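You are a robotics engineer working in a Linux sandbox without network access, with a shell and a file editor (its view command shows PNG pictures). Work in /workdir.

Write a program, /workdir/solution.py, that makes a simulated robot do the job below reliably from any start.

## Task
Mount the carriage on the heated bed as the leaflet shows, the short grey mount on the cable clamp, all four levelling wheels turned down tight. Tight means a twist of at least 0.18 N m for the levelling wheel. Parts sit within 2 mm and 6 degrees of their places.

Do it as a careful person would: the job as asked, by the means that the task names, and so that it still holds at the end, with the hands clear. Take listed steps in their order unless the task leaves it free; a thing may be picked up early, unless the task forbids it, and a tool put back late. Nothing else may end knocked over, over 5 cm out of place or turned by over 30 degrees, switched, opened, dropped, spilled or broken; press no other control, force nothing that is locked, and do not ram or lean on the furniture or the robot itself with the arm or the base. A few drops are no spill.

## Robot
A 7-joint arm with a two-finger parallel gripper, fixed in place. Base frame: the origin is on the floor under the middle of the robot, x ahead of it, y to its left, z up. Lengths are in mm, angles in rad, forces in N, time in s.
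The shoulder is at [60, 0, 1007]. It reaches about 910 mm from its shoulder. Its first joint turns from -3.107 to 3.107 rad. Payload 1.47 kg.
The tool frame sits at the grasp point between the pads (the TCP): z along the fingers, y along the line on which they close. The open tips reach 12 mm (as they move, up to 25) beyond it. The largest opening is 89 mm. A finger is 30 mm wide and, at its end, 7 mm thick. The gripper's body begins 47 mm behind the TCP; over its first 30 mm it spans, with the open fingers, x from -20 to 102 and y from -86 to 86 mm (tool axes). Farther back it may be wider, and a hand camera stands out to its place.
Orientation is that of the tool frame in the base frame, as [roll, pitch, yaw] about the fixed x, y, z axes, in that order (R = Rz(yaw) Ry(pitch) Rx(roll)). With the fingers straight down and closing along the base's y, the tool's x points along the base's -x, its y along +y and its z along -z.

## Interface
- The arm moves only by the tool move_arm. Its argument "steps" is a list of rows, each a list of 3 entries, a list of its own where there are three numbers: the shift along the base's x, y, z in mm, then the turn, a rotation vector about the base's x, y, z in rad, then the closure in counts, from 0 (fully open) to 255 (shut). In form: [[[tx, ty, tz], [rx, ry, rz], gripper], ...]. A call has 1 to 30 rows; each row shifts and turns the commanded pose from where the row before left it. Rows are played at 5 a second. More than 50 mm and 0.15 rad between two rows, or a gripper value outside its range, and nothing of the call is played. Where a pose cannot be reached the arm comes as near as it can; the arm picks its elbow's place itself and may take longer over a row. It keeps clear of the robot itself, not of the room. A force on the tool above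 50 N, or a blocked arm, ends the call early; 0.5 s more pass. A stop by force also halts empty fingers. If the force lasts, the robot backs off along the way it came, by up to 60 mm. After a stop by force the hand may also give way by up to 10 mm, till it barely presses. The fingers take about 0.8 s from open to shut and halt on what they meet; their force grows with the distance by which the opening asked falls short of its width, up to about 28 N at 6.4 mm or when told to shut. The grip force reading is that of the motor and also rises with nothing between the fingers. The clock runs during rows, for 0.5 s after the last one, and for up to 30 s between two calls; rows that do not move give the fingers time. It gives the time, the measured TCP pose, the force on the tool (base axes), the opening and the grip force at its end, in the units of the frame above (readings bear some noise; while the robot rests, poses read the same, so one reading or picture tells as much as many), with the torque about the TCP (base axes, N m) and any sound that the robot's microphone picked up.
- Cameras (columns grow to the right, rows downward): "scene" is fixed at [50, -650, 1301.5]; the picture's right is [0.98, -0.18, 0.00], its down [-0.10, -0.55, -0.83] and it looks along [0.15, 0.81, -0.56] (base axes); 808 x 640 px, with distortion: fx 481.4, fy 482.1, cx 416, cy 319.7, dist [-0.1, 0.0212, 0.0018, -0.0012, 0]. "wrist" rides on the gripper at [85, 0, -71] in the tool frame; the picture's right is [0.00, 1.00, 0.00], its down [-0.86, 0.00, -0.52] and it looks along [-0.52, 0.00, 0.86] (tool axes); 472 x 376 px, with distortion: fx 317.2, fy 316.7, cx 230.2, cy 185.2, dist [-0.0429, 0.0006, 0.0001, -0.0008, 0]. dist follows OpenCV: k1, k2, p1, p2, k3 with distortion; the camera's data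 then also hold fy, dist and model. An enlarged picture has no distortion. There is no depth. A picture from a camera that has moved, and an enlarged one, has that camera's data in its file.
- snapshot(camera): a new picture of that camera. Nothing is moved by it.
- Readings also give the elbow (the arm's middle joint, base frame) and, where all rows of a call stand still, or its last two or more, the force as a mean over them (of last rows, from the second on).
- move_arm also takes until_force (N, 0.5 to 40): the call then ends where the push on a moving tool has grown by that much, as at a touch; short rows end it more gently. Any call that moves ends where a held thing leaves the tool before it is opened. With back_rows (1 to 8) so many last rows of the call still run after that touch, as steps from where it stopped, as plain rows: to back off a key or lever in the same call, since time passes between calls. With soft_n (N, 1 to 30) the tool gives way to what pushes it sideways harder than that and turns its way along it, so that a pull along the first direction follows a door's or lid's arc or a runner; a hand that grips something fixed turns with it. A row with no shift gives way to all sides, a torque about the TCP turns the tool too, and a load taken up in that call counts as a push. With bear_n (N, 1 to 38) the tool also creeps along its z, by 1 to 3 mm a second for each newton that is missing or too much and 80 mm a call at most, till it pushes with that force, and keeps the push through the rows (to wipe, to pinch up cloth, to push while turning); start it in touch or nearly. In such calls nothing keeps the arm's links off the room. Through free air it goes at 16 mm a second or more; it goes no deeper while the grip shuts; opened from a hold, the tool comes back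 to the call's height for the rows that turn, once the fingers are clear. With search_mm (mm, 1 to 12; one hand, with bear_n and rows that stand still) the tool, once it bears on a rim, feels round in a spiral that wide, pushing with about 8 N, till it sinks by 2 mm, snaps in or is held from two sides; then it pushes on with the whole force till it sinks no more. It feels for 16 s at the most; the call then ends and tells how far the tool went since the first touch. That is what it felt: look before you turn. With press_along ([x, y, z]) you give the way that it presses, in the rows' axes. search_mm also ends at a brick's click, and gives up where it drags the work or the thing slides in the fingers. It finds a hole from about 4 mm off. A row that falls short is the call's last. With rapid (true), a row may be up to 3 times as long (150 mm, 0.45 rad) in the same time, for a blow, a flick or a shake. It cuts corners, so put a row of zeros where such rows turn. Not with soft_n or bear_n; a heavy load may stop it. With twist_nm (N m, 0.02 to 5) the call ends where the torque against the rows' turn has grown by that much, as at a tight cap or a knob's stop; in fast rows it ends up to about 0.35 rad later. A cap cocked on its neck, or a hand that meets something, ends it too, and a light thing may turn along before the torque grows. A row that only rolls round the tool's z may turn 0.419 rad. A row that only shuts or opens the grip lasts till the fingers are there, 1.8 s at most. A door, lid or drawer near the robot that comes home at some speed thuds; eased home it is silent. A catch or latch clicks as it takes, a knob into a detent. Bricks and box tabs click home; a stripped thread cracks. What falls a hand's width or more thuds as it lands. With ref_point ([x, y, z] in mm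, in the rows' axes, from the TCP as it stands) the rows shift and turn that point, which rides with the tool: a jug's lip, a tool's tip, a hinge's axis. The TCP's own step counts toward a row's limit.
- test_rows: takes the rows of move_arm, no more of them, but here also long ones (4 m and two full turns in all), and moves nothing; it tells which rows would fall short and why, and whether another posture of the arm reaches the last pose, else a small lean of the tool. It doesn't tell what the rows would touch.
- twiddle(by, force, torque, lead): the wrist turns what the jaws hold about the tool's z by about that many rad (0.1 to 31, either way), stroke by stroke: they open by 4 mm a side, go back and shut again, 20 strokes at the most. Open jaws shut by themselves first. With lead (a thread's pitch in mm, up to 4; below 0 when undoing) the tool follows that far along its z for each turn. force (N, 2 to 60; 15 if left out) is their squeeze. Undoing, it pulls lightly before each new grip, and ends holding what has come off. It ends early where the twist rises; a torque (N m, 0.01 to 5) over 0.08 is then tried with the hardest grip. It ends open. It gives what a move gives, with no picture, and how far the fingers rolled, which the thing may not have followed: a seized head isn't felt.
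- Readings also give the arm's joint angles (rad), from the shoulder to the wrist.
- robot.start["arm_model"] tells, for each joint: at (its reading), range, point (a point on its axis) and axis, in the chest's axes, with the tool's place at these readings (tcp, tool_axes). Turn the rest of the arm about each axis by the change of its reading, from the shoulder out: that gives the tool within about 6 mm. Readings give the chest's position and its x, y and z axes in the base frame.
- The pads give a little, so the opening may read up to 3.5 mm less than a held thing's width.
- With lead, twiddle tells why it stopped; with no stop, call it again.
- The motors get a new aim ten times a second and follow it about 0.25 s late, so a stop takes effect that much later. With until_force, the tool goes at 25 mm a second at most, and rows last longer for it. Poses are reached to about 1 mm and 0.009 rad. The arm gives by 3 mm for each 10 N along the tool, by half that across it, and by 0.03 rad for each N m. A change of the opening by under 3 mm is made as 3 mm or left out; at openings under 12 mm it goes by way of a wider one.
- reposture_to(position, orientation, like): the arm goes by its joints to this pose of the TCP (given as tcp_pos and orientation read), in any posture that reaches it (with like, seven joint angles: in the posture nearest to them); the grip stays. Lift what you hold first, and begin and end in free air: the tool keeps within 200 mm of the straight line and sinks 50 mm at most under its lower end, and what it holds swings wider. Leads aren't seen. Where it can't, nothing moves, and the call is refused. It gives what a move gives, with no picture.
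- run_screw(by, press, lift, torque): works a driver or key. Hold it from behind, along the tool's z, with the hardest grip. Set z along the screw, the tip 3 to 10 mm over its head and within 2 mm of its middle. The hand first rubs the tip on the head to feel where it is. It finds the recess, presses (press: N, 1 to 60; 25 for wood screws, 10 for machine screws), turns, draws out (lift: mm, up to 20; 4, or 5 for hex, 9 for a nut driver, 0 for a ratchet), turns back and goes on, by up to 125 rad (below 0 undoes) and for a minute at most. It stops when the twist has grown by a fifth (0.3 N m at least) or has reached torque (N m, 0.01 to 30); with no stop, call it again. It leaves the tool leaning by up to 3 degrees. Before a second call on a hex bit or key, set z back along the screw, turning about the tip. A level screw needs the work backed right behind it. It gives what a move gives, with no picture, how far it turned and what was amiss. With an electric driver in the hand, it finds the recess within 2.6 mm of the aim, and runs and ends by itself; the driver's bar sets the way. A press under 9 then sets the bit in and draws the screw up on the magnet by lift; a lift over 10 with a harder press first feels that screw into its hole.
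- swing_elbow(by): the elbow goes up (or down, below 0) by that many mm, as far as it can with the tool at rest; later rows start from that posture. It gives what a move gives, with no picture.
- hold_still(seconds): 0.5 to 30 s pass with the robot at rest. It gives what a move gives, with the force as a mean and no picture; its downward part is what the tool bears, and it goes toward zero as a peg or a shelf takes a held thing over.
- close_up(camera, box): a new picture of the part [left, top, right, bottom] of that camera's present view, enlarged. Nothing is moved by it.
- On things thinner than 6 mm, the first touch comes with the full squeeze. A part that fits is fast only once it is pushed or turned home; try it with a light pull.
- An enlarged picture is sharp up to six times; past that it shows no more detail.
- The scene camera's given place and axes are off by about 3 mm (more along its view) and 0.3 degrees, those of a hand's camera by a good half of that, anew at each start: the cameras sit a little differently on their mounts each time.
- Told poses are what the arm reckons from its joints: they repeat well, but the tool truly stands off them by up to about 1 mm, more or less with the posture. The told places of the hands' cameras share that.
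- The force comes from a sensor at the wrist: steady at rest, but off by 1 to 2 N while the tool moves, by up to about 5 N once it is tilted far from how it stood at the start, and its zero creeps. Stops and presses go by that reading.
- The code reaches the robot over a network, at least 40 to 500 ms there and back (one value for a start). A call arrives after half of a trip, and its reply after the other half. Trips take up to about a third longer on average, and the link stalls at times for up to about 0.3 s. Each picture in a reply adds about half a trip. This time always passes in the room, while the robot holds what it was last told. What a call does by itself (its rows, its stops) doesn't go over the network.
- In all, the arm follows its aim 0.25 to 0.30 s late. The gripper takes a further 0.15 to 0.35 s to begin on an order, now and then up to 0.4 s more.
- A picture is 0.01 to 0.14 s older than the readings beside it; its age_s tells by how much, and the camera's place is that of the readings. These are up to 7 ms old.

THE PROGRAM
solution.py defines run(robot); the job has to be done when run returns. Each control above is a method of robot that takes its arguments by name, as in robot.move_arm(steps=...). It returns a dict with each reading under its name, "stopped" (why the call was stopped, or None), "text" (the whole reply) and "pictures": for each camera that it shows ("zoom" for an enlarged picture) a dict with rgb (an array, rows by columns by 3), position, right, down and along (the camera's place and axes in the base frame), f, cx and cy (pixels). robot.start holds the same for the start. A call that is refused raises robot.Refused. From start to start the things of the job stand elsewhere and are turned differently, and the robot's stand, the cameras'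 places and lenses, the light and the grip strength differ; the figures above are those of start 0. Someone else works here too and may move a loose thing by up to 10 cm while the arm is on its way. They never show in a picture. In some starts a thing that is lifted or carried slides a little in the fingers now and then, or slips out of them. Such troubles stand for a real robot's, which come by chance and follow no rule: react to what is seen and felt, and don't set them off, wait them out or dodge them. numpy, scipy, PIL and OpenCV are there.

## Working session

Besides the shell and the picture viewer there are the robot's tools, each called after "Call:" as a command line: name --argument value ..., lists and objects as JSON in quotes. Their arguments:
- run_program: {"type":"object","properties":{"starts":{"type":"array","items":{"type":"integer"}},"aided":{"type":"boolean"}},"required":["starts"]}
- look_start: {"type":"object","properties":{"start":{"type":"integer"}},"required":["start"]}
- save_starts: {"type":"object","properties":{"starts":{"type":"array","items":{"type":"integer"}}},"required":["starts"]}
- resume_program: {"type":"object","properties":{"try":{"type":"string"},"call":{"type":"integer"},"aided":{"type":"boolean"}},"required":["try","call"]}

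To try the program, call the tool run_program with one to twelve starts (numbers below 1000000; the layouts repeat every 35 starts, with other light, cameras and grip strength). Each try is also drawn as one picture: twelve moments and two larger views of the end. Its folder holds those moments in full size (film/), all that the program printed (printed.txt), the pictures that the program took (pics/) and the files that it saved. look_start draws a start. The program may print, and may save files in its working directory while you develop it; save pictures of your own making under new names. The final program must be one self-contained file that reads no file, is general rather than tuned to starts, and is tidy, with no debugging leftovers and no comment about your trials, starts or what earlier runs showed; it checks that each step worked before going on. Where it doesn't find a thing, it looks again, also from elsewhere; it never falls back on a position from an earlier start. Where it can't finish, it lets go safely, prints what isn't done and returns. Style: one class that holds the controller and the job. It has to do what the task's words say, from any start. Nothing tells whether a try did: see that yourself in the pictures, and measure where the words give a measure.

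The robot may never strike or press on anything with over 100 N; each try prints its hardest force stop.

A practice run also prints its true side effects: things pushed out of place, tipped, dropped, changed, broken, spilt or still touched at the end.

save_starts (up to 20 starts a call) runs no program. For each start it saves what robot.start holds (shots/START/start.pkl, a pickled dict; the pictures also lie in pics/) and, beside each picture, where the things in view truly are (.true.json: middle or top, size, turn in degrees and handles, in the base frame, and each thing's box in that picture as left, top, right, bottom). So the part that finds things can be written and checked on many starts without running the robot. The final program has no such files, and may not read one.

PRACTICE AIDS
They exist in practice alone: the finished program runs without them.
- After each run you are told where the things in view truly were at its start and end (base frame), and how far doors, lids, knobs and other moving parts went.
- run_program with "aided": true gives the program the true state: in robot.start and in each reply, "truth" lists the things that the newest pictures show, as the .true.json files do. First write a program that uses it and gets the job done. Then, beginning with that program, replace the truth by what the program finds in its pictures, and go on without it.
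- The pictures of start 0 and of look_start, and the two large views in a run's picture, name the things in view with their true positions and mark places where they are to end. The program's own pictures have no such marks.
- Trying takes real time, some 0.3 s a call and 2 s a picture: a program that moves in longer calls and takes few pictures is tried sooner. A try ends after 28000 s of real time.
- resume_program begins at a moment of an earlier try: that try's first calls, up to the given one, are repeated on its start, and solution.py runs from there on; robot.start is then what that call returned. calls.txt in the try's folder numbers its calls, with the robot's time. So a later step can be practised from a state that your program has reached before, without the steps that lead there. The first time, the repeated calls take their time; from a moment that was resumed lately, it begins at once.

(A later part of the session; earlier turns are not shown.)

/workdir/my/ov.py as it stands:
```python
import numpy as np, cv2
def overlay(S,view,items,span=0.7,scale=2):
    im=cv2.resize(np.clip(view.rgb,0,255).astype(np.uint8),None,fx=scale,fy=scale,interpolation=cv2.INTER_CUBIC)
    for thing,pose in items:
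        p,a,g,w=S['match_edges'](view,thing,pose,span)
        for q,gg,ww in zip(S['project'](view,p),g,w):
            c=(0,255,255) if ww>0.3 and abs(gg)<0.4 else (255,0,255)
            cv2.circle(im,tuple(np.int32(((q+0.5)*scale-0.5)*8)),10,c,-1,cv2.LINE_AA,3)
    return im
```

Call:
run_program --starts '[18,19,36,37,40,43]' --aided true

```text
start 18: the program ran to its end; ended at 917 s after 579 calls; force stops 0; side effects: none; picture: runs/025_start18/film.png
truly, at the start (base frame, mm): cable clamp middle [444.0, 177.0, 746.0], turned 25.0 degrees; short bed mount middle [307.0, 351.0, 747.0], turned -4.0 degrees; tall bed mount middle [388.0, 327.0, 749.0], turned 95.0 degrees; tall bed mount middle [449.0, 524.0, 749.0], turned -138.0 degrees; tall bed mount middle [678.0, 367.0, 749.0], turned -114.0 degrees; bed carriage middle [710.0, 115.0, 751.0], turned -52.0 degrees; levelling wheel middle [565.0, 443.0, 746.0], turned 59.0 degrees; levelling wheel middle [343.0, 436.0, 746.0], turned 46.0 degrees; levelling wheel middle [334.0, 289.0, 746.0], turned -127.0 degrees; levelling wheel middle [477.0, 426.0, 746.0], turned -93.0 degrees; stepper driver middle [146.0, 623.0, 757.0], turned -45.0 degrees; memory stick middle [185.0, 658.0, 763.0], turned -45.0 degrees; heated bed middle [552.0, 269.0, 766.0], turned -45.0 degrees; relay middle [158.0, 684.0, 760.0], turned -45.0 degrees
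truly, at the end (base frame, mm): cable clamp middle [558.0, 342.0, 760.0], turned -47.0 degrees; short bed mount middle [545.0, 355.0, 764.0], turned -22.0 degrees; tall bed mount middle [558.0, 182.0, 763.0], turned 72.0 degrees; tall bed mount middle [637.0, 255.0, 763.0], turned -169.0 degrees; tall bed mount middle [466.0, 282.0, 763.0], turned -72.0 degrees; bed carriage middle [551.0, 268.0, 783.0], turned -47.0 degrees; levelling wheel middle [466.0, 282.0, 781.0], turned 64.0 degrees; levelling wheel middle [545.0, 355.0, 781.0], turned 57.0 degrees; levelling wheel middle [558.0, 182.0, 781.0], turned -160.0 degrees; levelling wheel middle [637.0, 256.0, 781.0], turned -64.0 degrees; heated bed middle [552.0, 269.0, 766.0], turned -47.0 degrees
ve_arm ['stopped in row 2: the torque grew by the amount asked; the commanded pose is now the measured one']
 753.7 #484 TIGHT [0.09 0.09 0.09 0.08 0.09 0.14 0.15 0.16 0.21 0.21 0.19 0.33 0.17 0.21 0.11 0.21 0.19 0.2  0.09 0.19 0.11 0.2  0.16 0.05 0.23 0.27 0.17 0.16 0.2  0.32 0.15 0.12 0.15 0.36 0.25 0.12 0.07 0.3 ]
CHECK (-147.0, [-45.0]) (-160.0, [-47.0]) True
 756.7 #488 track [ 0.52  0.14 -0.  ] -47.48 0.99
 756.7 #489 height levelling wheel [0.04 0.94 2.01] [-0.    0.    0.22] 0.86 1.0
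 762.0 #493 measure levelling wheel [476.88 427.08 740.24] lean 0.0 q 0.92 flat 0.92 share 1.0 score 0.65
 767.0 #496 again [-0.03  0.14  0.09] 0.9 headroom 103.25 lean 0.0 38.0 cost 0.0 room 17.58 17.58
 771.2 #499 gripped 37.2 short 0.33
 771.2 #500 in hand [-0.11  0.13 27.72] 0.89
 775.1 #502 grasp 37.2 moved 0.05 0.85
 775.1 #503 track [-0.89  0.32 -0.  ] -47.46 0.99
 775.1 #503 screw [ 0.27 -0.05  0.  ] 0.83
 778.0 #505 settled [-0.25  0.22 10.78]
 779.8 #506 lowered [0.03 0.11 5.18] [-0.6, 0.1, 1.0] True
 789.7 #509 thread 2.48 depth 3.52 [-0.9, 0.2, 3.2] [-0.05, -0.04, 0.03]
 795.2 #512 wheel [-0.03  0.28  4.71] 0.0 0.86 [ 0.16  0.75  0.34  1.47 -0.28  0.97 -2.28]
 808.0 #517 wheel [0.25 0.19 3.87] 0.0 0.85 [ 0.18  0.75  0.32  1.47 -0.27  0.97 -2.28]
 821.2 #522 wheel [-0.1  -0.26  3.25] 0.0 0.84 [ 0.16  0.76  0.34  1.46 -0.28  0.97 -2.27]
 833.9 #527 wheel [0.02 0.59 2.64] 0.0 0.85 [ 0.18  0.75  0.32  1.47 -0.27  0.96 -2.27]
 846.8 #532 wheel [-0.03  0.12  1.87] 0.0 0.86 [ 0.19  0.75  0.31  1.47 -0.25  0.96 -2.28]
 858.8 #537 wheel [0.09 0.48 1.47] 0.0 0.86 [ 0.17  0.76  0.33  1.46 -0.27  0.97 -2.27]
 872.1 #542 wheel [-0.14 -0.24  0.76] 0.0 0.84 [ 0.18  0.75  0.32  1.47 -0.26  0.96 -2.28]
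   # 545 move_arm ['stopped in row 12: the torque grew by the amount asked; the commanded pose is now the measured one']
 890.7 #556 not yet tight [0.1  0.06 0.28 0.26 0.31 0.21 0.2  0.09 0.28 0.31]
CHECK (-25.0, [-47.0]) (-54.0, [-47.0]) False
 896.2 #560 wheel [-0.27 -1.04  0.42] 0.0 0.86 [ 0.17  0.76  0.34  1.47 -0.28  0.96 -2.28]
   # 564 move_arm ['stopped in row 2: the torque grew by the amount asked; the commanded pose is now the measured one']
 908.5 #571 TIGHT [0.1  0.06 0.28 0.26 0.31 0.21 0.2  0.09 0.28 0.31 0.12 0.32 0.27 0.17 0.06 0.26]
CHECK (-56.0, [-46.0]) (-64.0, [-47.0]) True
 911.5 #575 track [0.51 0.23 0.  ] -47.5 0.96
 911.5 #576 height levelling wheel [-0.11  0.25  1.04] [ 0.   -0.    0.34] 0.84 1.0
The carriage is mounted and all four wheels are tight.

start 19: the program ran to its end; ended at 1182 s after 636 calls; force stops 0; side effects: none; picture: runs/025_start19/film.png
truly, at the start (base frame, mm): cable clamp middle [418.0, 216.0, 746.0], turned 80.0 degrees; short bed mount middle [361.0, 464.0, 747.0], turned 171.0 degrees; tall bed mount middle [478.0, 233.0, 749.0], turned -26.0 degrees; tall bed mount middle [550.0, 456.0, 749.0], turned -32.0 degrees; tall bed mount middle [285.0, 373.0, 749.0], turned 169.0 degrees; bed carriage middle [733.0, 154.0, 751.0], turned -138.0 degrees; levelling wheel middle [464.0, 442.0, 746.0], turned 73.0 degrees; levelling wheel middle [407.0, 314.0, 746.0], turned 32.0 degrees; levelling wheel middle [611.0, 588.0, 746.0], turned -45.0 degrees; levelling wheel middle [359.0, 373.0, 746.0], turned 58.0 degrees; heated bed middle [587.0, 304.0, 766.0], turned -45.0 degrees
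truly, at the end (base frame, mm): tall bed mount middle [672.0, 290.0, 763.0], turned -26.0 degrees; tall bed mount middle [501.0, 317.0, 763.0], turned -37.0 degrees; tall bed mount middle [594.0, 218.0, 763.0], turned 130.0 degrees; bed carriage middle [587.0, 304.0, 783.0], turned 133.0 degrees; levelling wheel middle [580.0, 391.0, 781.0], turned 80.0 degrees; levelling wheel middle [594.0, 217.0, 781.0], turned -11.0 degrees; levelling wheel middle [501.0, 317.0, 781.0], turned 44.0 degrees; levelling wheel middle [673.0, 291.0, 781.0], turned 104.0 degrees; heated bed middle [587.0, 304.0, 766.0], turned -47.0 degrees
2: the torque grew by the amount asked; the commanded pose is now the measured one']
 976.8 #527 TIGHT [0.09 0.09 0.13 0.13 0.15 0.15 0.24 0.26 0.2  0.12 0.03 0.24 0.23 0.26 0.27 0.21 0.18 0.06 0.28 0.22 0.08 0.05 0.17 0.26 0.15 0.08 0.2  0.23 0.1  0.05 0.07 0.09 0.17 0.31]
CHECK (12.0, [-47.0]) (-11.0, [-47.0]) True
 980.7 #531 track [ 0.58  0.16 -0.  ] -47.14 0.97
 980.7 #532 height levelling wheel [0.32 0.71 1.87] [-0.  0. -0.] 0.85 1.0
 987.2 #536 measure levelling wheel [359.12 373.07 740.45] lean 0.0 q 0.93 flat 0.93 share 1.0 score 0.64
 993.4 #539 again [0.07 0.1  0.09] 0.88 headroom 224.78 lean 0.0 38.0 cost 0.0 room 20.0 20.0
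 998.9 #542 gripped 37.3 short -0.28
 998.9 #543 in hand [-0.21  0.21 27.23] 0.87
1003.9 #545 grasp 37.3 moved 0.07 0.88
1003.9 #546 track [-0.84 -0.49 -0.  ] -47.11 0.99
1003.9 #546 screw [ 0.41 -0.    0.  ] 0.82
1012.1 #551 settled [ 0.5  -0.32 10.76]
1014.3 #552 lowered [0.1  0.09 5.06] [-0.4, -0.9, 0.3] True
1025.0 #555 thread 2.41 depth 3.34 [0.4, -0.5, 0.3] [0.11, 0.0, -0.02]
1030.9 #558 wheel [0.22 0.1  4.9 ] 0.0 0.86 [ 0.3   0.92  0.24  1.16 -0.22  1.09 -2.38]
1043.8 #563 wheel [-0.13  0.31  4.1 ] 0.0 0.87 [ 0.3   0.92  0.24  1.15 -0.21  1.09 -2.39]
1056.5 #568 wheel [ 0.23 -0.09  3.24] 0.0 0.88 [ 0.29  0.92  0.26  1.15 -0.23  1.09 -2.38]
1068.7 #573 wheel [-0.07  0.38  2.86] 0.0 0.84 [ 0.3   0.93  0.24  1.13 -0.22  1.11 -2.38]
1081.7 #578 wheel [-0.09  0.02  2.27] 0.0 0.86 [ 0.29  0.93  0.26  1.14 -0.23  1.1  -2.37]
1094.3 #583 wheel [-0.08  0.26  1.83] 0.0 0.86 [ 0.29  0.92  0.25  1.15 -0.22  1.09 -2.37]
1106.9 #588 wheel [-0.08  0.04  1.03] 0.0 0.87 [ 0.3   0.93  0.24  1.15 -0.22  1.09 -2.38]
   # 590 move_arm ['stopped in row 13: the torque grew by the amount asked; the commanded pose is now the measured one']
1127.2 #600 not yet tight [0.19 0.21 0.29 0.2  0.12 0.14 0.23 0.17 0.1 ]
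CHECK (128.0, [-47.0]) (113.0, [-47.0]) False
1133.6 #604 wheel [-0.   -0.78  0.4 ] 0.0 0.86 [ 0.28  0.93  0.27  1.14 -0.25  1.1  -2.33]
   # 609 move_arm ['stopped in row 1: the torque grew by the amount asked; the commanded pose is now the measured one']
1169.3 #628 TIGHT [0.19 0.21 0.29 0.2  0.12 0.14 0.23 0.17 0.1  0.32 0.19 0.15 0.13 0.24 0.2  0.14 0.07 0.28 0.23 0.14 0.02 0.27 0.2  0.2  0.07 0.28 0.22]
CHECK (108.0, [-47.0]) (104.0, [-47.0]) True
1174.1 #632 track [ 0.11 -0.01 -0.  ] -47.24 0.97
1174.1 #633 height levelling wheel [0.44 0.58 0.51] [-0.    0.    0.12] 0.91 1.0
The carriage is mounted and all four wheels are tight.

start 36: the program ran to its end; ended at 562 s after 308 calls; force stops 0; side effects: none; picture: runs/025_start36/film.png
truly, at the start (base frame, mm): cable clamp middle [447.0, 283.0, 746.0], turned -7.0 degrees; short bed mount middle [506.0, 309.0, 747.0], turned -79.0 degrees; tall bed mount middle [482.0, 238.0, 749.0], turned 104.0 degrees; tall bed mount middle [560.0, 586.0, 749.0], turned 52.0 degrees; tall bed mount middle [311.0, 388.0, 749.0], turned -14.0 degrees; bed carriage middle [741.0, 83.0, 751.0], turned -150.0 degrees; levelling wheel middle [570.0, 465.0, 746.0], turned -148.0 degrees; levelling wheel middle [582.0, 156.0, 746.0], turned 137.0 degrees; levelling wheel middle [491.0, 385.0, 746.0], turned 150.0 degrees; levelling wheel middle [624.0, 503.0, 746.0], turned -106.0 degrees; heated bed middle [658.0, 304.0, 766.0], turned -45.0 degrees
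truly, at the end (base frame, mm): cable clamp middle [661.0, 378.0, 760.0], turned -45.0 degrees; tall bed mount middle [668.0, 218.0, 763.0], turned 91.0 degrees; tall bed mount middle [572.0, 314.0, 763.0], turned 47.0 degrees; tall bed mount middle [311.0, 388.0, 749.0], turned -14.0 degrees; bed carriage middle [741.0, 83.0, 751.0], turned -150.0 degrees; levelling wheel middle [570.0, 465.0, 746.0], turned -148.0 degrees; levelling wheel middle [582.0, 156.0, 746.0], turned 137.0 degrees; levelling wheel middle [491.0, 385.0, 746.0], turned 150.0 degrees; levelling wheel middle [624.0, 503.0, 746.0], turned -106.0 degrees; heated bed middle [658.0, 304.0, 766.0], turned -45.0 degrees
56.89 740.52] lean 0.0 q 0.47 flat 0.45 share 0.16 score 0.69
 489.4 #270 measure tall mount [577.1  164.76 740.52] lean 0.0 q 0.36 flat 0.36 share 0.06 score 0.49
 495.0 #273 measure tall mount [582.3  464.42 754.18] lean 1.95 q 0.34 flat 0.28 share 0.16 score 0.48
 495.0 #274 measure tall mount [611.24 496.76 757.57] lean 2.22 q 0.42 flat 0.3 share 0.04 score 0.46
 501.6 #277 measure tall mount [502.68 382.78 740.52] lean 0.0 q 0.35 flat 0.34 share 0.07 score 0.48
 507.6 #280 measure tall mount [586.16 167.08 746.18] lean 0.32 q 0.29 flat 0.27 share 0.12 score 0.48
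 522.1 #288 survey [(1.15, 'carri', 934, 50), (1.01, 'carri', 849, -50), (0.95, 'level', 625, 504), (0.94, 'tall ', 505, 388), (0.92, 'level', 571, 466), (0.92, 'level', 492, 386), (0.92, 'level', 583, 155), (0.92, 'level', 624, 504), (0.91, 'level', 570, 466), (0.89, 'tall ', 582, 167), (0.72, 'carri', 741, 83), (0.7, 'carri', 738, 79), (0.7, 'carri', 848, -55), (0.66, 'carri', 740, 81), (0.14, 'short', 576, 145), (0.08, 'tall ', 623, 502), (0.08, 'carri', 881, -94), (0.02, 'short', 559, 292), (-0.03, 'tall ', 569, 465), (-0.05, 'short', 925, 59), (-0.13, 'short', 599, 273), (-0.13, 'tall ', 582, 155), (-0.14, 'tall ', 491, 384), (-0.16, 'tall ', 623, 503), (-0.18, 'short', 604, 264), (-0.26, 'tall ', 570, 465), (-0.27, 'short', 809, -75), (-0.29, 'short', 804, -62), (-0.47, 'short', 634, 234), (-0.53, 'short', 641, 206), (-0.76, 'short', 890, -155)]
 526.1 #291 measure tall mount [496.57 373.31 748.52] lean 1.57 q 0.31 flat 0.31 share 0.05 score 0.48
 526.1 #292 measure tall mount [556.43 469.31 748.53] lean 1.57 q 0.38 flat 0.38 share 0.07 score 0.53
 526.1 #293 measure tall mount [630.98 501.67 757.5 ] lean 2.35 q 0.45 flat 0.37 share 0.0 score 0.59
 535.5 #296 measure tall mount [575.14 146.7  740.52] lean 0.0 q 0.36 flat 0.36 share 0.07 score 0.49
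 541.5 #299 measure tall mount [633.47 507.62 750.15] lean 1.65 q 0.31 flat 0.29 share 0.03 score 0.47
 541.5 #300 measure tall mount [562.25 472.36 740.52] lean 0.0 q 0.32 flat 0.32 share 0.02 score 0.49
 547.9 #303 measure tall mount [559.98 468.57 740.51] lean 0.0 q 0.36 flat 0.36 share 0.07 score 0.49
 547.9 #304 measure tall mount [632.34 485.02 750.18] lean 1.19 q 0.43 flat 0.38 share 0.0 score 0.48
 547.9 #305 measure tall mount [501.95 401.07 748.51] lean 1.57 q 0.5 flat 0.5 share 0.1 score 0.58
Stopped: no loose tall mount was found. Not mounted: tall mount, carriage, levelling wheel, levelling wheel, levelling wheel, levelling wheel.

start 37: the program ran to its end; ended at 1016 s after 590 calls; force stops 0; side effects: none; picture: runs/025_start37/film.png
truly, at the start (base frame, mm): cable clamp middle [495.0, 108.0, 746.0], turned -100.0 degrees; short bed mount middle [382.0, 474.0, 747.0], turned -153.0 degrees; tall bed mount middle [296.0, 356.0, 749.0], turned -20.0 degrees; tall bed mount middle [416.0, 160.0, 749.0], turned -156.0 degrees; tall bed mount middle [432.0, 202.0, 749.0], turned 108.0 degrees; bed carriage middle [696.0, 158.0, 751.0], turned 57.0 degrees; levelling wheel middle [483.0, 620.0, 746.0], turned 28.0 degrees; levelling wheel middle [298.0, 277.0, 746.0], turned -126.0 degrees; levelling wheel middle [470.0, 456.0, 746.0], turned -125.0 degrees; levelling wheel middle [392.0, 538.0, 746.0], turned 110.0 degrees; heated bed middle [516.0, 304.0, 766.0], turned -45.0 degrees; folded teal t-shirt middle [794.0, -59.0, 771.0], turned -44.0 degrees; folded teal t-shirt middle [797.0, -50.0, 750.0], turned -46.0 degrees
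truly, at the end (base frame, mm): cable clamp middle [522.0, 378.0, 760.0], turned -47.0 degrees; tall bed mount middle [601.0, 291.0, 763.0], turned -45.0 degrees; bed carriage middle [516.0, 304.0, 783.0], turned 133.0 degrees; levelling wheel middle [430.0, 317.0, 781.0], turned 107.0 degrees; levelling wheel middle [602.0, 291.0, 781.0], turned -106.0 degrees; levelling wheel middle [523.0, 217.0, 781.0], turned -160.0 degrees; levelling wheel middle [510.0, 391.0, 781.0], turned 126.0 degrees; heated bed middle [516.0, 304.0, 766.0], turned -47.0 degrees
pped in row 2: the torque grew by the amount asked; the commanded pose is now the measured one']
 819.9 #483 TIGHT [0.07 0.08 0.09 0.1  0.12 0.15 0.2  0.26 0.23 0.27 0.18 0.08 0.35 0.18 0.16 0.3  0.17 0.26 0.19 0.12 0.24 0.18 0.2  0.13 0.19 0.42 0.22 0.12 0.2  0.25]
CHECK (-138.0, [-46.0]) (-160.0, [-47.0]) True
 823.3 #487 track [ 0.34  0.57 -0.  ] -47.0 0.99
 823.3 #488 height levelling wheel [-0.1   0.06  0.66] [ 0.   -0.    0.22] 0.89 1.0
 828.9 #492 measure levelling wheel [298.05 277.21 740.33] lean 0.0 q 0.88 flat 0.88 share 1.0 score 0.64
 835.1 #495 again [-0.01  0.05  0.13] 0.86 headroom 321.53 lean 0.0 38.0 cost 0.0 room 20.0 20.0
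 841.2 #499 gripped 38.0 short -0.1
 841.2 #500 in hand [-0.15 -0.1  27.23] 0.9
 846.0 #502 grasp 38.0 moved 0.01 0.9
 846.0 #503 track [ 0.1  -0.72  0.  ] -47.09 1.0
 846.0 #503 screw [0.15 0.   0.  ] 0.89
 851.0 #506 settled [-0.04  0.42 11.56]
 852.8 #507 lowered [-0.18  0.32  4.76] [-0.5, -0.8, 1.0] True
 863.1 #510 thread 2.46 depth 3.84 [-0.6, -0.1, 3.5] [0.11, -0.09, 0.02]
 868.8 #513 wheel [-0.18  0.22  4.48] 0.0 0.87 [ 0.24  0.69  0.31  1.57 -0.25  0.92 -2.29]
 884.2 #519 wheel [-0.18  0.04  3.78] 0.0 0.85 [ 0.25  0.69  0.31  1.57 -0.25  0.92 -2.29]
 898.7 #524 wheel [-0.03  0.02  3.2 ] 0.0 0.87 [ 0.24  0.69  0.32  1.56 -0.25  0.93 -2.29]
 913.3 #529 wheel [-0.13 -0.05  2.49] 0.0 0.87 [ 0.25  0.69  0.31  1.58 -0.25  0.92 -2.29]
 926.4 #534 wheel [-0.01  0.12  2.  ] 0.0 0.84 [ 0.23  0.69  0.33  1.57 -0.27  0.92 -2.28]
 939.2 #540 wheel [0.04 0.01 1.32] 0.0 0.86 [ 0.24  0.69  0.32  1.57 -0.26  0.92 -2.29]
 953.1 #545 wheel [-0.07 -0.04  0.66] 0.0 0.85 [ 0.25  0.69  0.31  1.57 -0.25  0.92 -2.29]
   # 549 move_arm ['stopped in row 12: the torque grew by the amount asked; the commanded pose is now the measured one']
 975.5 #560 not yet tight [0.12 0.18 0.08 0.21 0.19 0.26 0.25 0.27 0.13 0.17]
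CHECK (-77.0, [-47.0]) (-100.0, [-47.0]) False
 981.5 #564 wheel [ 0.01 -0.34  0.33] 0.0 0.88 [ 0.21  0.7   0.35  1.57 -0.28  0.93 -2.31]
   # 566 move_arm ['stopped in row 2: the torque grew by the amount asked; the commanded pose is now the measured one']
1005.8 #582 TIGHT [0.12 0.18 0.08 0.21 0.19 0.26 0.25 0.27 0.13 0.17 0.13 0.11 0.33 0.18 0.14 0.19 0.33 0.29 0.17 0.01 0.25 0.28 0.2  0.07 0.27]
CHECK (-92.0, [-46.0]) (-106.0, [-47.0]) True
1009.2 #586 track [ 0.34  0.63 -0.  ] -47.2 0.98
1009.2 #587 height levelling wheel [0.13 0.53 0.81] [ 0.   -0.    0.23] 0.91 1.0
The carriage is mounted and all four wheels are tight.

start 40: the program ran to its end; ended at 963 s after 618 calls; force stops 0; side effects: none; picture: runs/025_start40/film.png
truly, at the start (base frame, mm): cable clamp middle [503.0, 202.0, 746.0], turned 70.0 degrees; short bed mount middle [411.0, 488.0, 747.0], turned -84.0 degrees; tall bed mount middle [543.0, 540.0, 749.0], turned -22.0 degrees; tall bed mount middle [647.0, 525.0, 749.0], turned 148.0 degrees; tall bed mount middle [413.0, 560.0, 749.0], turned -12.0 degrees; bed carriage middle [647.0, 158.0, 751.0], turned -22.0 degrees; levelling wheel middle [490.0, 487.0, 746.0], turned 18.0 degrees; levelling wheel middle [610.0, 577.0, 746.0], turned -44.0 degrees; levelling wheel middle [330.0, 415.0, 746.0], turned 163.0 degrees; levelling wheel middle [416.0, 395.0, 746.0], turned 73.0 degrees; heated bed middle [587.0, 375.0, 766.0], turned -45.0 degrees
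truly, at the end (base frame, mm): cable clamp middle [593.0, 447.0, 760.0], turned -47.0 degrees; short bed mount middle [580.0, 461.0, 764.0], turned -99.0 degrees; tall bed mount middle [673.0, 361.0, 763.0], turned 1.0 degrees; tall bed mount middle [501.0, 388.0, 763.0], turned -30.0 degrees; bed carriage middle [587.0, 375.0, 783.0], turned -48.0 degrees; levelling wheel middle [594.0, 288.0, 781.0], turned -48.0 degrees; levelling wheel middle [580.0, 461.0, 781.0], turned -20.0 degrees; levelling wheel middle [673.0, 362.0, 781.0], turned 165.0 degrees; levelling wheel middle [501.0, 388.0, 781.0], turned 92.0 degrees; heated bed middle [587.0, 375.0, 766.0], turned -47.0 degrees
mount asked; the commanded pose is now the measured one']
 778.7 #507 TIGHT [0.08 0.08 0.08 0.08 0.1  0.14 0.08 0.19 0.14 0.2  0.14 0.17 0.32 0.14 0.28 0.23 0.17 0.2  0.32 0.28 0.19 0.17 0.33 0.17 0.14 0.12 0.33 0.25]
CHECK (-43.0, [-47.0]) (-48.0, [-47.0]) True
 781.7 #511 track [ 0.08 -0.07 -0.  ] -47.28 0.98
 781.7 #512 height levelling wheel [-0.02  0.12  0.75] [-0.   0.   0.3] 0.91 1.0
 787.1 #516 measure levelling wheel [329.76 414.51 739.92] lean 0.0 q 0.9 flat 0.9 share 1.0 score 0.64
 792.5 #519 again [-0.25  0.18  0.16] 0.89 headroom 322.23 lean 0.0 38.0 cost 0.0 room 20.0 20.0
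 798.7 #524 gripped 38.0 short -0.32
 798.7 #525 in hand [ 0.21  0.01 26.85] 0.91
 803.3 #527 grasp 38.0 moved 0.03 0.88
 803.3 #528 track [-0.35 -0.18 -0.  ] -47.31 0.99
 803.3 #528 screw [0.3 0.1 0. ] 0.9
 805.3 #529 settled [ 0.12  0.04 10.57]
 807.0 #530 lowered [-0.03  0.31  5.07] [0.6, -0.3, 0.7] True
 817.2 #533 thread 2.5 depth 3.63 [0.5, 0.4, 3.2] [0.05, 0.13, 0.03]
 822.9 #536 wheel [-0.1   0.06  4.66] 0.0 0.85 [ 0.37  1.15  0.42  0.76 -0.4   1.29 -2.37]
 837.0 #541 wheel [0.27 0.29 4.22] 0.0 0.85 [ 0.36  1.14  0.43  0.79 -0.41  1.28 -2.36]
 848.6 #546 wheel [-0.54 -0.1   3.39] 0.0 0.84 [ 0.36  1.15  0.43  0.78 -0.41  1.27 -2.36]
 860.9 #552 wheel [0.4  0.07 2.72] 0.0 0.85 [ 0.35  1.14  0.44  0.79 -0.41  1.27 -2.36]
 873.8 #557 wheel [-0.11 -0.04  2.12] 0.0 0.84 [ 0.35  1.15  0.44  0.79 -0.42  1.27 -2.35]
 886.5 #562 wheel [0.07 0.08 1.55] 0.0 0.85 [ 0.35  1.14  0.45  0.81 -0.43  1.26 -2.35]
 900.2 #568 wheel [-0.03 -0.09  0.92] 0.0 0.84 [ 0.35  1.15  0.45  0.78 -0.42  1.27 -2.35]
   # 570 move_arm ['stopped in row 10: the torque grew by the amount asked; the commanded pose is now the measured one']
 927.2 #588 not yet tight [0.03 0.02 0.02 0.05 0.07 0.25 0.12 0.13 0.02 0.27 0.22 0.14 0.05 0.24 0.26 0.21 0.08]
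CHECK (-159.0, [-47.0]) (168.0, [-47.0]) False
 932.7 #592 wheel [ 0.01 -0.    0.3 ] 0.0 0.86 [ 0.36  1.15  0.44  0.78 -0.42  1.28 -2.32]
   # 594 move_arm ['stopped in row 2: the torque grew by the amount asked; the commanded pose is now the measured one']
 953.9 #610 TIGHT [0.03 0.02 0.02 0.05 0.07 0.25 0.12 0.13 0.02 0.27 0.22 0.14 0.05 0.24 0.26 0.21 0.08 0.16 0.31 0.21 0.13 0.07 0.22 0.26 0.17 0.14 0.15 0.29 0.25 0.16 0.11 0.27]
CHECK (180.0, [-46.0]) (166.0, [-47.0]) True
 956.8 #614 track [ 0.08  0.27 -0.  ] -47.39 1.0
 956.8 #615 height levelling wheel [0.14 0.54 0.73] [0.   0.   0.25] 0.91 1.0
The carriage is mounted and all four wheels are tight.

start 43: the program ran to its end; ended at 1291 s after 732 calls; force stops 0; side effects: none; picture: runs/025_start43/film.png
truly, at the start (base frame, mm): cable clamp middle [537.0, 123.0, 746.0], turned -125.0 degrees; short bed mount middle [505.0, 698.0, 747.0], turned -172.0 degrees; tall bed mount middle [427.0, 552.0, 749.0], turned 167.0 degrees; tall bed mount middle [428.0, 220.0, 749.0], turned -155.0 degrees; tall bed mount middle [567.0, 530.0, 749.0], turned -92.0 degrees; bed carriage middle [662.0, 308.0, 751.0], turned 99.0 degrees; levelling wheel middle [316.0, 349.0, 746.0], turned -141.0 degrees; levelling wheel middle [510.0, 196.0, 746.0], turned 82.0 degrees; levelling wheel middle [320.0, 497.0, 746.0], turned -131.0 degrees; levelling wheel middle [342.0, 653.0, 746.0], turned 22.0 degrees
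truly, at the end (base frame, mm): tall bed mount middle [567.0, 397.0, 763.0], turned -153.0 degrees; bed carriage middle [481.0, 411.0, 783.0], turned 133.0 degrees; levelling wheel middle [395.0, 423.0, 781.0], turned -77.0 degrees; levelling wheel middle [567.0, 397.0, 781.0], turned 32.0 degrees; levelling wheel middle [474.0, 497.0, 781.0], turned -109.0 degrees; levelling wheel middle [487.0, 324.0, 781.0], turned -31.0 degrees; heated bed middle [481.0, 410.0, 766.0], turned -47.0 degrees
2 198.93 757.2 ] lean 1.57 q 0.45 flat 0.45 share 0.71 score 0.63
1101.0 #629 survey [(0.91, 'level', 449, 191), (0.28, 'short', 702, 133), (0.1, 'carri', 772, 111), (-0.14, 'short', 850, 249), (-0.15, 'carri', 726, 14), (-0.25, 'short', 779, 190), (-0.26, 'short', 418, 378), (-0.37, 'tall ', 449, 191), (-0.49, 'short', 422, 381), (-0.6, 'short', 383, 398), (-0.7, 'short', 727, -47), (-0.73, 'short', 423, 378)]
1105.9 #632 measure levelling wheel [448.46 191.26 740.09] lean 0.0 q 0.84 flat 0.84 share 1.0 score 0.65
1112.0 #635 again [0.1  0.71 0.12] 0.79 headroom 354.64 lean 0.0 38.0 cost 0.0 room 13.27 20.0
1116.8 #638 gripped 38.1 short 0.95
1116.8 #639 in hand [-0.54  0.03 27.73] 0.78
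1121.0 #641 grasp 38.1 moved 0.05 0.79
1121.0 #642 track [0.1  0.07 0.  ] -47.11 0.97
1121.0 #642 screw [ 0.03 -0.16 -0.  ] 0.93
1123.3 #643 settled [ 0.14  0.2  10.81]
1125.4 #644 lowered [0.58 0.02 4.11] [0.3, 0.1, 1.0] True
1135.6 #647 thread 2.43 depth 4.79 [2.2, -2.0, 3.0] [-0.01, 0.08, -0.02]
1142.1 #650 wheel [-0.56  0.27  4.84] 0.0 0.83 [ 0.44  0.79  0.32  1.4  -0.27  1.   -2.32]
1155.2 #656 wheel [ 0.12 -0.12  4.23] 0.0 0.85 [ 0.43  0.79  0.33  1.4  -0.27  1.   -2.32]
1166.8 #661 wheel [0.16 0.14 3.73] 0.0 0.86 [ 0.45  0.79  0.3   1.39 -0.26  1.   -2.33]
1182.5 #668 wheel [0.   0.39 2.99] 0.0 0.85 [ 0.44  0.79  0.32  1.4  -0.27  1.   -2.32]
1194.4 #673 wheel [-0.14 -0.06  2.25] 0.0 0.84 [ 0.43  0.8   0.33  1.39 -0.28  0.99 -2.32]
1206.0 #678 wheel [-0.11  0.19  1.66] 0.0 0.83 [ 0.43  0.8   0.33  1.4  -0.28  0.99 -2.32]
1219.2 #683 wheel [-0.26 -0.31  1.12] 0.0 0.85 [ 0.45  0.79  0.31  1.4  -0.27  0.98 -2.32]
   # 685 move_arm ['stopped in row 13: the torque grew by the amount asked; the commanded pose is now the measured one']
1238.4 #695 not yet tight [0.11 0.13 0.19 0.19 0.23 0.18 0.12 0.12 0.28]
CHECK (72.0, [-47.0]) (47.0, [-47.0]) False
1245.7 #699 wheel [ 0.26 -0.53  0.57] 0.0 0.85 [ 0.43  0.79  0.32  1.41 -0.27  0.99 -2.28]
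   # 703 move_arm ['stopped in row 2: the torque grew by the amount asked; the commanded pose is now the measured one']
1281.1 #724 TIGHT [ 0.11  0.13  0.19  0.19  0.23  0.18  0.12  0.12  0.28  0.22  0.23  0.36  0.24  0.19  0.06  0.23  0.31  0.19 -0.02  0.18  0.14  0.19  0.13  0.2   0.25  0.15  0.12  0.14  0.43]
CHECK (50.0, [-47.0]) (32.0, [-47.0]) True
1284.4 #728 track [ 0.24 -0.26  0.  ] -47.08 0.98
1284.4 #729 height levelling wheel [0.27 0.43 0.63] [-0.    0.    0.13] 0.91 1.0
The carriage is mounted and all four wheels are tight.
```

```bash
cd /workdir && grep -E "tall|Trying" runs/025_start36/printed.txt | cut -c1-420 | head -50; grep -h "tall mount" runs/025_start*/printed.txt | grep -E "measure|height" | awk '{ if ($3=="height") print "H", $(NF-1), $NF; else print "M", $(NF-6), $(NF-2) }' | awk '$2>0.6' | sort | tr '\n' ';'
```

```text
  17.5 #13 survey [(1.0, 'level', 583, 154), (0.97, 'carri', 857, -108), (0.94, 'short', 506, 305), (0.92, 'level', 583, 152), (0.91, 'level', 571, 465), (0.91, 'level', 492, 384), (0.91, 'level', 624, 501), (0.91, 'level', 570, 463), (0.89, 'short', 507, 307), (0.88, 'tall ', 560, 584), (0.86, 'level', 491, 382), (0.86, 'cable', 445, 281), (0.85, 'tall ', 561, 586), (0.85, 'tall ', 482, 236), (0.78, 'carri', 740, 80
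 123.8 #87 measure tall mount [560.39 586.19 740.56] lean 0.0 q 0.81 flat 0.81 share 0.92 score 0.91
 150.7 #102 measure tall mount [481.61 525.54 740.57] lean 0.0 q 0.88 flat 0.88 share 0.95 score 0.9
 177.4 #119 height tall mount [0.38 1.02 1.46] [-0.  0.  0.] 0.9 0.81
 182.8 #123 measure tall mount [482.62 237.94 740.57] lean 0.0 q 0.9 flat 0.9 share 0.94 score 0.89
 208.8 #140 height tall mount [0.65 0.47 1.59] [-0.  0. -0.] 0.91 0.81
 215.0 #144 measure tall mount [579.04 480.69 747.83] lean 1.5 q 0.36 flat 0.2 share 0.14 score 0.7
 215.0 #145 measure tall mount [630.16 510.7  748.29] lean 0.44 q 0.3 flat 0.24 share 0.03 score 0.46
 224.8 #148 measure tall mount [583.38 166.39 740.52] lean 0.0 q 0.35 flat 0.24 share 0.07 score 0.49
 231.0 #151 measure tall mount [567.12 475.59 740.52] lean 0.0 q 0.36 flat 0.36 share 0.06 score 0.49
 231.0 #152 measure tall mount [496.08 401.31 748.68] lean 1.24 q 0.45 flat 0.39 share 0.12 score 0.5
 231.0 #153 measure tall mount [634.08 499.29 740.52] lean 0.0 q 0.3 flat 0.28 share 0.01 score 0.46
 244.2 #156 measure tall mount [623.93 512.83 745.67] lean 0.41 q 0.29 flat 0.28 share 0.03 score 0.47
 244.2 #157 measure tall mount [562.24 472.49 740.52] lean 0.0 q 0.37 flat 0.35 share 0.05 score 0.49
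 253.4 #160 measure tall mount [502.72 386.66 740.52] lean 0.0 q 0.37 flat 0.36 share 0.05 score 0.48
 253.4 #161 measure tall mount [587.04 463.93 754.47] lean 1.95 q 0.41 flat 0.35 share 0.04 score 0.59
 264.5 #164 measure tall mount [577.4  473.91 740.52] lean 0.0 q 0.32 flat 0.32 share 0.06 score 0.49
 264.5 #165 measure tall mount [615.57 495.94 740.52] lean 0.0 q 0.41 flat 0.4 share 0.07 score 0.48
 264.5 #166 measure tall mount [503.12 400.54 748.99] lean 1.41 q 0.44 flat 0.38 share 0.13 score 0.52
 288.9 #174 survey [(1.01, 'carri', 856, -104), (0.93, 'level', 571, 465), (0.93, 'level', 583, 154), (0.93, 'level', 492, 385), (0.92, 'level', 625, 503), (0.91, 'level', 571, 465), (0.89, 'level', 588, 155), (0.88, 'level', 492, 384), (0.76, 'carri', 741, 82), (0.68, 'level', 590, 155), (0.65, 'carri', 740, 80), (0.51, 'level', 622, 507), (0.39, 'carri', 748, 87), (0.31, 'tall ', 620, 506), (0.27, 'tall ', 590, 155
 295.2 #177 measure tall mount [613.18 504.55 740.52] lean 0.0 q 0.28 flat 0.28 share 0.02 score 0.47
 295.2 #178 measure tall mount [568.66 457.81 754.17] lean 1.66 q 0.27 flat 0.2 share 0.02 score 0.53
 305.2 #181 measure tall mount [593.11 151.45 748.52] lean 1.57 q 0.4 flat 0.4 share 0.16 score 0.48
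 305.2 #182 measure tall mount [431.34 190.9  748.53] lean 1.57 q 0.73 flat 0.73 share 0.58 score 0.47
Trying again: the tall mount is no longer where it was
 333.9 #196 measure tall mount [572.09 146.65 749.61] lean 1.6 q 0.68 flat 0.6 share 0.37 score 0.44
 341.0 #199 measure tall mount [590.85 148.4  740.52] lean 0.0 q 0.37 flat 0.37 share 0.06 score 0.48
 347.7 #202 measure tall mount [564.22 473.99 740.52] lean 0.0 q 0.36 flat 0.35 share 0.06 score 0.48
 347.7 #203 measure tall mount [499.51 366.02 748.53] lean 1.57 q 0.39 flat 0.39 share 0.01 score 0.74
 347.7 #204 measure tall mount [630.87 518.   748.53] lean 1.57 q 0.36 flat 0.36 share 0.02 score 0.46
 359.0 #207 measure tall mount [484.33 392.59 740.52] lean 0.0 q 0.36 flat 0.36 share 0.05 score 0.49
 365.1 #210 measure tall mount [572.04 159.54 750.31] lean 1.51 q 0.41 flat 0.27 share 0.05 score 0.49
 381.6 #218 survey [(0.95, 'carri', 858, -104), (0.92, 'level', 572, 465), (0.92, 'level', 584, 154), (0.92, 'level', 624, 503), (0.92, 'level', 493, 385), (0.9, 'level', 571, 465), (0.9, 'level', 587, 155), (0.89, 'level', 491, 384), (0.77, 'carri', 741, 82), (0.68, 'level', 590, 154), (0.63, 'carri', 741, 80), (0.47, 'level', 622, 507), (0.38, 'carri', 750, 86), (0.31, 'tall ', 620, 506), (0.25, 'tall ', 590, 154),
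 387.9 #221 measure tall mount [633.99 506.24 740.52] lean 0.0 q 0.28 flat 0.28 share 0.02 score 0.47
 387.9 #222 measure tall mount [586.71 456.62 753.1 ] lean 1.55 q 0.32 flat 0.32 share 0.04 score 0.52
 396.0 #225 measure tall mount [574.05 162.41 740.52] lean 0.0 q 0.34 flat 0.34 share 0.06 score 0.49
 396.0 #226 measure tall mount [428.89 207.35 748.52] lean 1.57 q 0.71 flat 0.71 share 0.67 score 0.57
 408.1 #231 measure tall mount [571.23 477.02 749.31] lean 1.73 q 0.31 flat 0.29 share 0.11 score 0.48
 408.1 #232 measure tall mount [634.56 503.58 740.52] lean 0.0 q 0.42 flat 0.42 share 0.07 score 0.48
 408.1 #233 measure tall mount [485.78 394.02 753.07] lean 1.92 q 0.39 flat 0.38 share 0.08 score 0.53
 417.4 #236 measure tall mount [489.56 373.88 740.53] lean 0.0 q 0.34 flat 0.34 share 0.05 score 0.49
 417.4 #237 measure tall mount [559.3  464.83 740.03] lean 0.18 q 0.35 flat 0.31 share 0.05 score 0.49
 435.9 #245 survey [(0.96, 'level', 583, 155), (0.95, 'level', 571, 467), (0.95, 'level', 438, 181), (0.95, 'level', 571, 467), (0.92, 'tall ', 580, 48), (0.92, 'level', 625, 503), (0.92, 'level', 571, 465), (0.91, 'level', 623, 505), (0.9, 'level', 492, 384), (0.9, 'level', 493, 385), (0.89, 'level', 582, 155), (0.71, 'carri', 741, 81), (0.7, 'level', 627, 500), (0.61, 'carri', 741, 80), (0.38, 'tall ', 425, 539), (
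 441.0 #248 measure tall mount [573.71 162.86 740.52] lean 0.0 q 0.44 flat 0.44 share 0.07 score 0.48
 452.6 #253 measure tall mount [506.31 379.1  745.95] lean 1.79 q 0.41 flat 0.37 share 0.09 score 0.57
 458.6 #256 measure tall mount [572.71 481.38 748.98] lean 1.19 q 0.37 flat 0.34 share 0.04 score 0.73
 458.6 #257 measure tall mount [617.19 511.33 744.38] lean 0.23 q 0.28 flat 0.28 share 0.01 score 0.46
 466.9 #260 measure tall mount [493.35 401.78 746.24] lean 1.39 q 0.53 flat 0.39 share 0.11 score 0.54
 474.1 #263 measure tall mount [486.36 375.13 740.51] lean 0.0 q 0.37 flat 0.35 share 0.07 score 0.49
 474.1 #264 measure tall mount [581.03 462.01 740.53] lean 0.0 q 0.4 flat 0.4 share 0.05 score 0.51
H 0.87 0.8;H 0.87 0.81;H 0.88 0.8;H 0.88 0.81;H 0.88 0.81;H 0.88 0.82;H 0.9 0.8;H 0.9 0.81;H 0.9 0.82;H 0.91 0.8;H 0.91 0.8;H 0.91 0.8;H 0.91 0.8;H 0.91 0.81;H 0.92 0.8;H 0.92 0.81;H 0.92 0.81;M 0.68 0.37;M 0.71 0.67;M 0.73 0.58;M 0.81 0.92;M 0.82 0.91;M 0.82 0.98;M 0.85 0.94;M 0.86 0.92;M 0.86 0.98;M 0.87 0.93;M 0.87 0.97;M 0.87 0.98;M 0.88 0.94;M 0.88 0.94;M 0.88 0.95;M 0.89 0.94;M 0.89 0.94;M 0.89 0.94;M 0.89 0.94;M 0.89 0.95;M 0.89 0.95;M 0.9 0.94;M 0.91 0.94;M 0.91 0.94;M 0.91 0.95;
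```

```bash
cd /workdir && for s in 18 19 37 40 43; do echo == $s; grep -E "CHECK|Trying" runs/025_start$s/printed.txt | tr '\n' ' '; echo; done; cat my/show.py
```

```text
== 18
CHECK (105.0, [-45.0]) (67.0, [-46.0]) False CHECK (71.0, [-45.0]) (57.0, [-47.0]) True CHECK (112.0, [-47.0]) (71.0, [-47.0]) False CHECK (71.0, [-45.0]) (64.0, [-47.0]) True CHECK (-106.0, [-47.0]) (-158.0, [-47.0]) False CHECK (-147.0, [-45.0]) (-160.0, [-47.0]) True CHECK (-25.0, [-47.0]) (-54.0, [-47.0]) False CHECK (-56.0, [-46.0]) (-64.0, [-47.0]) True 
== 19
CHECK (142.0, [-45.0]) (113.0, [-45.0]) False CHECK (87.0, [-43.0]) (80.0, [-47.0]) True CHECK (85.0, [-47.0]) (45.0, [-47.0]) False CHECK (52.0, [-47.0]) (44.0, [-47.0]) True CHECK (58.0, [-47.0]) (13.0, [-47.0]) False CHECK (12.0, [-47.0]) (-11.0, [-47.0]) True CHECK (128.0, [-47.0]) (113.0, [-47.0]) False CHECK (108.0, [-47.0]) (104.0, [-47.0]) True 
== 37
CHECK (180.0, [-44.0]) (140.0, [-44.0]) False CHECK (147.0, [-44.0]) (127.0, [-45.0]) True CHECK (151.0, [-45.0]) (116.0, [-45.0]) False CHECK (121.0, [-44.0]) (108.0, [-46.0]) True CHECK (-99.0, [-47.0]) (-149.0, [-47.0]) False CHECK (-138.0, [-46.0]) (-160.0, [-47.0]) True CHECK (-77.0, [-47.0]) (-100.0, [-47.0]) False CHECK (-92.0, [-46.0]) (-106.0, [-47.0]) True 
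== 40
CHECK (34.0, [-44.0]) (3.0, [-45.0]) False CHECK (-2.0, [-45.0]) (-18.0, [-45.0]) True CHECK (130.0, [-45.0]) (93.0, [-45.0]) False CHECK (102.0, [-44.0]) (93.0, [-46.0]) True CHECK (25.0, [-46.0]) (-41.0, [-47.0]) False CHECK (-43.0, [-47.0]) (-48.0, [-47.0]) True CHECK (-159.0, [-47.0]) (168.0, [-47.0]) False CHECK (180.0, [-46.0]) (166.0, [-47.0]) True 
== 43
CHECK (-58.0, [-44.0]) (-81.0, [-44.0]) False CHECK (-93.0, [-43.0]) (-107.0, [-45.0]) True CHECK (-54.0, [-45.0]) (-75.0, [-46.0]) False CHECK (-69.0, [-44.0]) (-77.0, [-46.0]) True CHECK (37.0, [-47.0]) (-8.0, [-47.0]) False CHECK (-17.0, [-46.0]) (-31.0, [-47.0]) True Trying again: the levelling wheel is no longer where it was CHECK (72.0, [-47.0]) (47.0, [-47.0]) False CHECK (50.0, [-47.0]) (32.0, [-47.0]) True 
from rl import *
# usage: show.py run:n,n run:n ...
ims=[];ls=[]
for a in sys.argv[1:]:
    name,ns=a.split(':'); r=Run(name)
    for n in map(int,ns.split(',')): ims.append(r.rgb(n)); ls.append(f'{name[-8:]} {n}')
sheet(ims,ls,cols=min(4,len(ims)),size=(354,282),out='/workdir/my/sheet.png')
```

```bash
cd /workdir && cat my/rl.py; python3 - <<'E'
import pickle
st,calls=pickle.load(open('/workdir/runs/025_start36/calls.pkl','rb'))
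for i,(n,kw,r) in enumerate(calls,1):
    if n=='snapshot' and (i<15 or 166<i<175 or 210<i<219 or 237<i<246): print(i,r['tcp_pos'],r['orientation'])
E
cd my && python3 show.py 025_start36:7,9,11,13,168,170,172,174,212,214,216,218
```

```text
import sys,pickle,glob; sys.path.insert(0,'/workdir/my')
import sol as S, numpy as np, cv2
from ov import overlay; from showlog import sheet
np.set_printoptions(precision=2,suppress=True,linewidth=200)
class Run:
    def __init__(s,name):
        s.dir=glob.glob(f'/workdir/runs/{name}*')[0]
        s.start,s.calls=pickle.load(open(s.dir+'/calls.pkl','rb')); s.job=pickle.load(open(s.dir+'/job.pkl','rb'))
    def state(s,n):
        while s.calls[n-1][0] in('close_up','snapshot') or isinstance(s.calls[n-1][2],str): n-=1
        return s.calls[n-1][2]
    def tool(s,n):
        r=s.state(n); return S.frame(r['tcp_pos'],S.Rotation.from_euler('xyz',r['orientation']).as_rotvec())
    def view(s,n,screens=()):
        (c,p),=s.calls[n-1][2]['pictures'].items(); p=dict(p)
        p['rgb']=s.rgb(n)
        v=S.view_of(p,[(S.finger_shape(s.state(n)['opening']),s.tool(n))]+list(screens)); v.eye=s.tool(n)@s.job['camera']@s.job.get('mount',np.eye(4)); return v
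    def rgb(s,n):
        files=sorted((f for f in glob.glob(s.dir+'/pics/*.png') if '/000_' not in f),key=lambda f:int(f.split('/')[-1].split('_')[0]))
        ns=s.pics(); files=files[len(files)-len(ns):]
        return cv2.imread(files[ns.index(n)])[...,::-1]
    def pics(s): return [i+1 for i,c in enumerate(s.calls) if c[0] in('close_up','snapshot') and not isinstance(c[2],str)]Traceback (most recent call last):
  File "<stdin>", line 4, in <module>
KeyError: 'tcp_pos'
```

```bash
cd /workdir && python3 - <<'E'
import pickle
st,calls=pickle.load(open('/workdir/runs/025_start36/calls.pkl','rb'))
for i,(n,kw,r) in enumerate(calls,1):
    if n=='snapshot' and (i<15 or 166<i<175 or 210<i<219 or 237<i<246): print(i,calls[i-2][2]['tcp_pos'],calls[i-2][2]['orientation'])
E
```

```text
4 [609.1, 322.2, 1046.9] [-3.14, -0.001, 2.925]
7 [641.4, 105.0, 1045.1] [-3.14, -0.001, 2.925]
9 [663.0, 208.7, 1046.2] [-3.141, -0.001, 3.072]
11 [534.9, 425.2, 1046.7] [3.14, 0.002, -2.81]
13 [429.7, 316.8, 1045.1] [-3.142, 0.004, -2.829]
168 [645.4, 106.4, 1043.5] [3.138, 0.002, 2.918]
170 [664.5, 210.1, 1043.9] [-3.138, -0.003, 3.079]
172 [536.2, 426.2, 1044.6] [-3.139, -0.002, -2.81]
174 [432.0, 317.9, 1044.5] [3.14, 0.002, -2.836]
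212 [644.3, 107.2, 1044.5] [3.136, 0.005, 2.927]
214 [664.7, 210.2, 1044.2] [-3.138, -0.002, 3.07]
216 [536.1, 427.0, 1043.7] [-3.138, -0.003, -2.81]
218 [432.4, 317.9, 1045.1] [3.14, 0.004, -2.835]
239 [623.6, 184.6, 1045.4] [3.138, 0.001, 3.065]
241 [640.2, 271.5, 1044.3] [3.141, 0.0, -3.11]
243 [491.2, 470.8, 1044.7] [-3.14, 0.0, -2.709]
245 [411.5, 395.9, 1044.1] [3.138, 0.003, -2.7]
```

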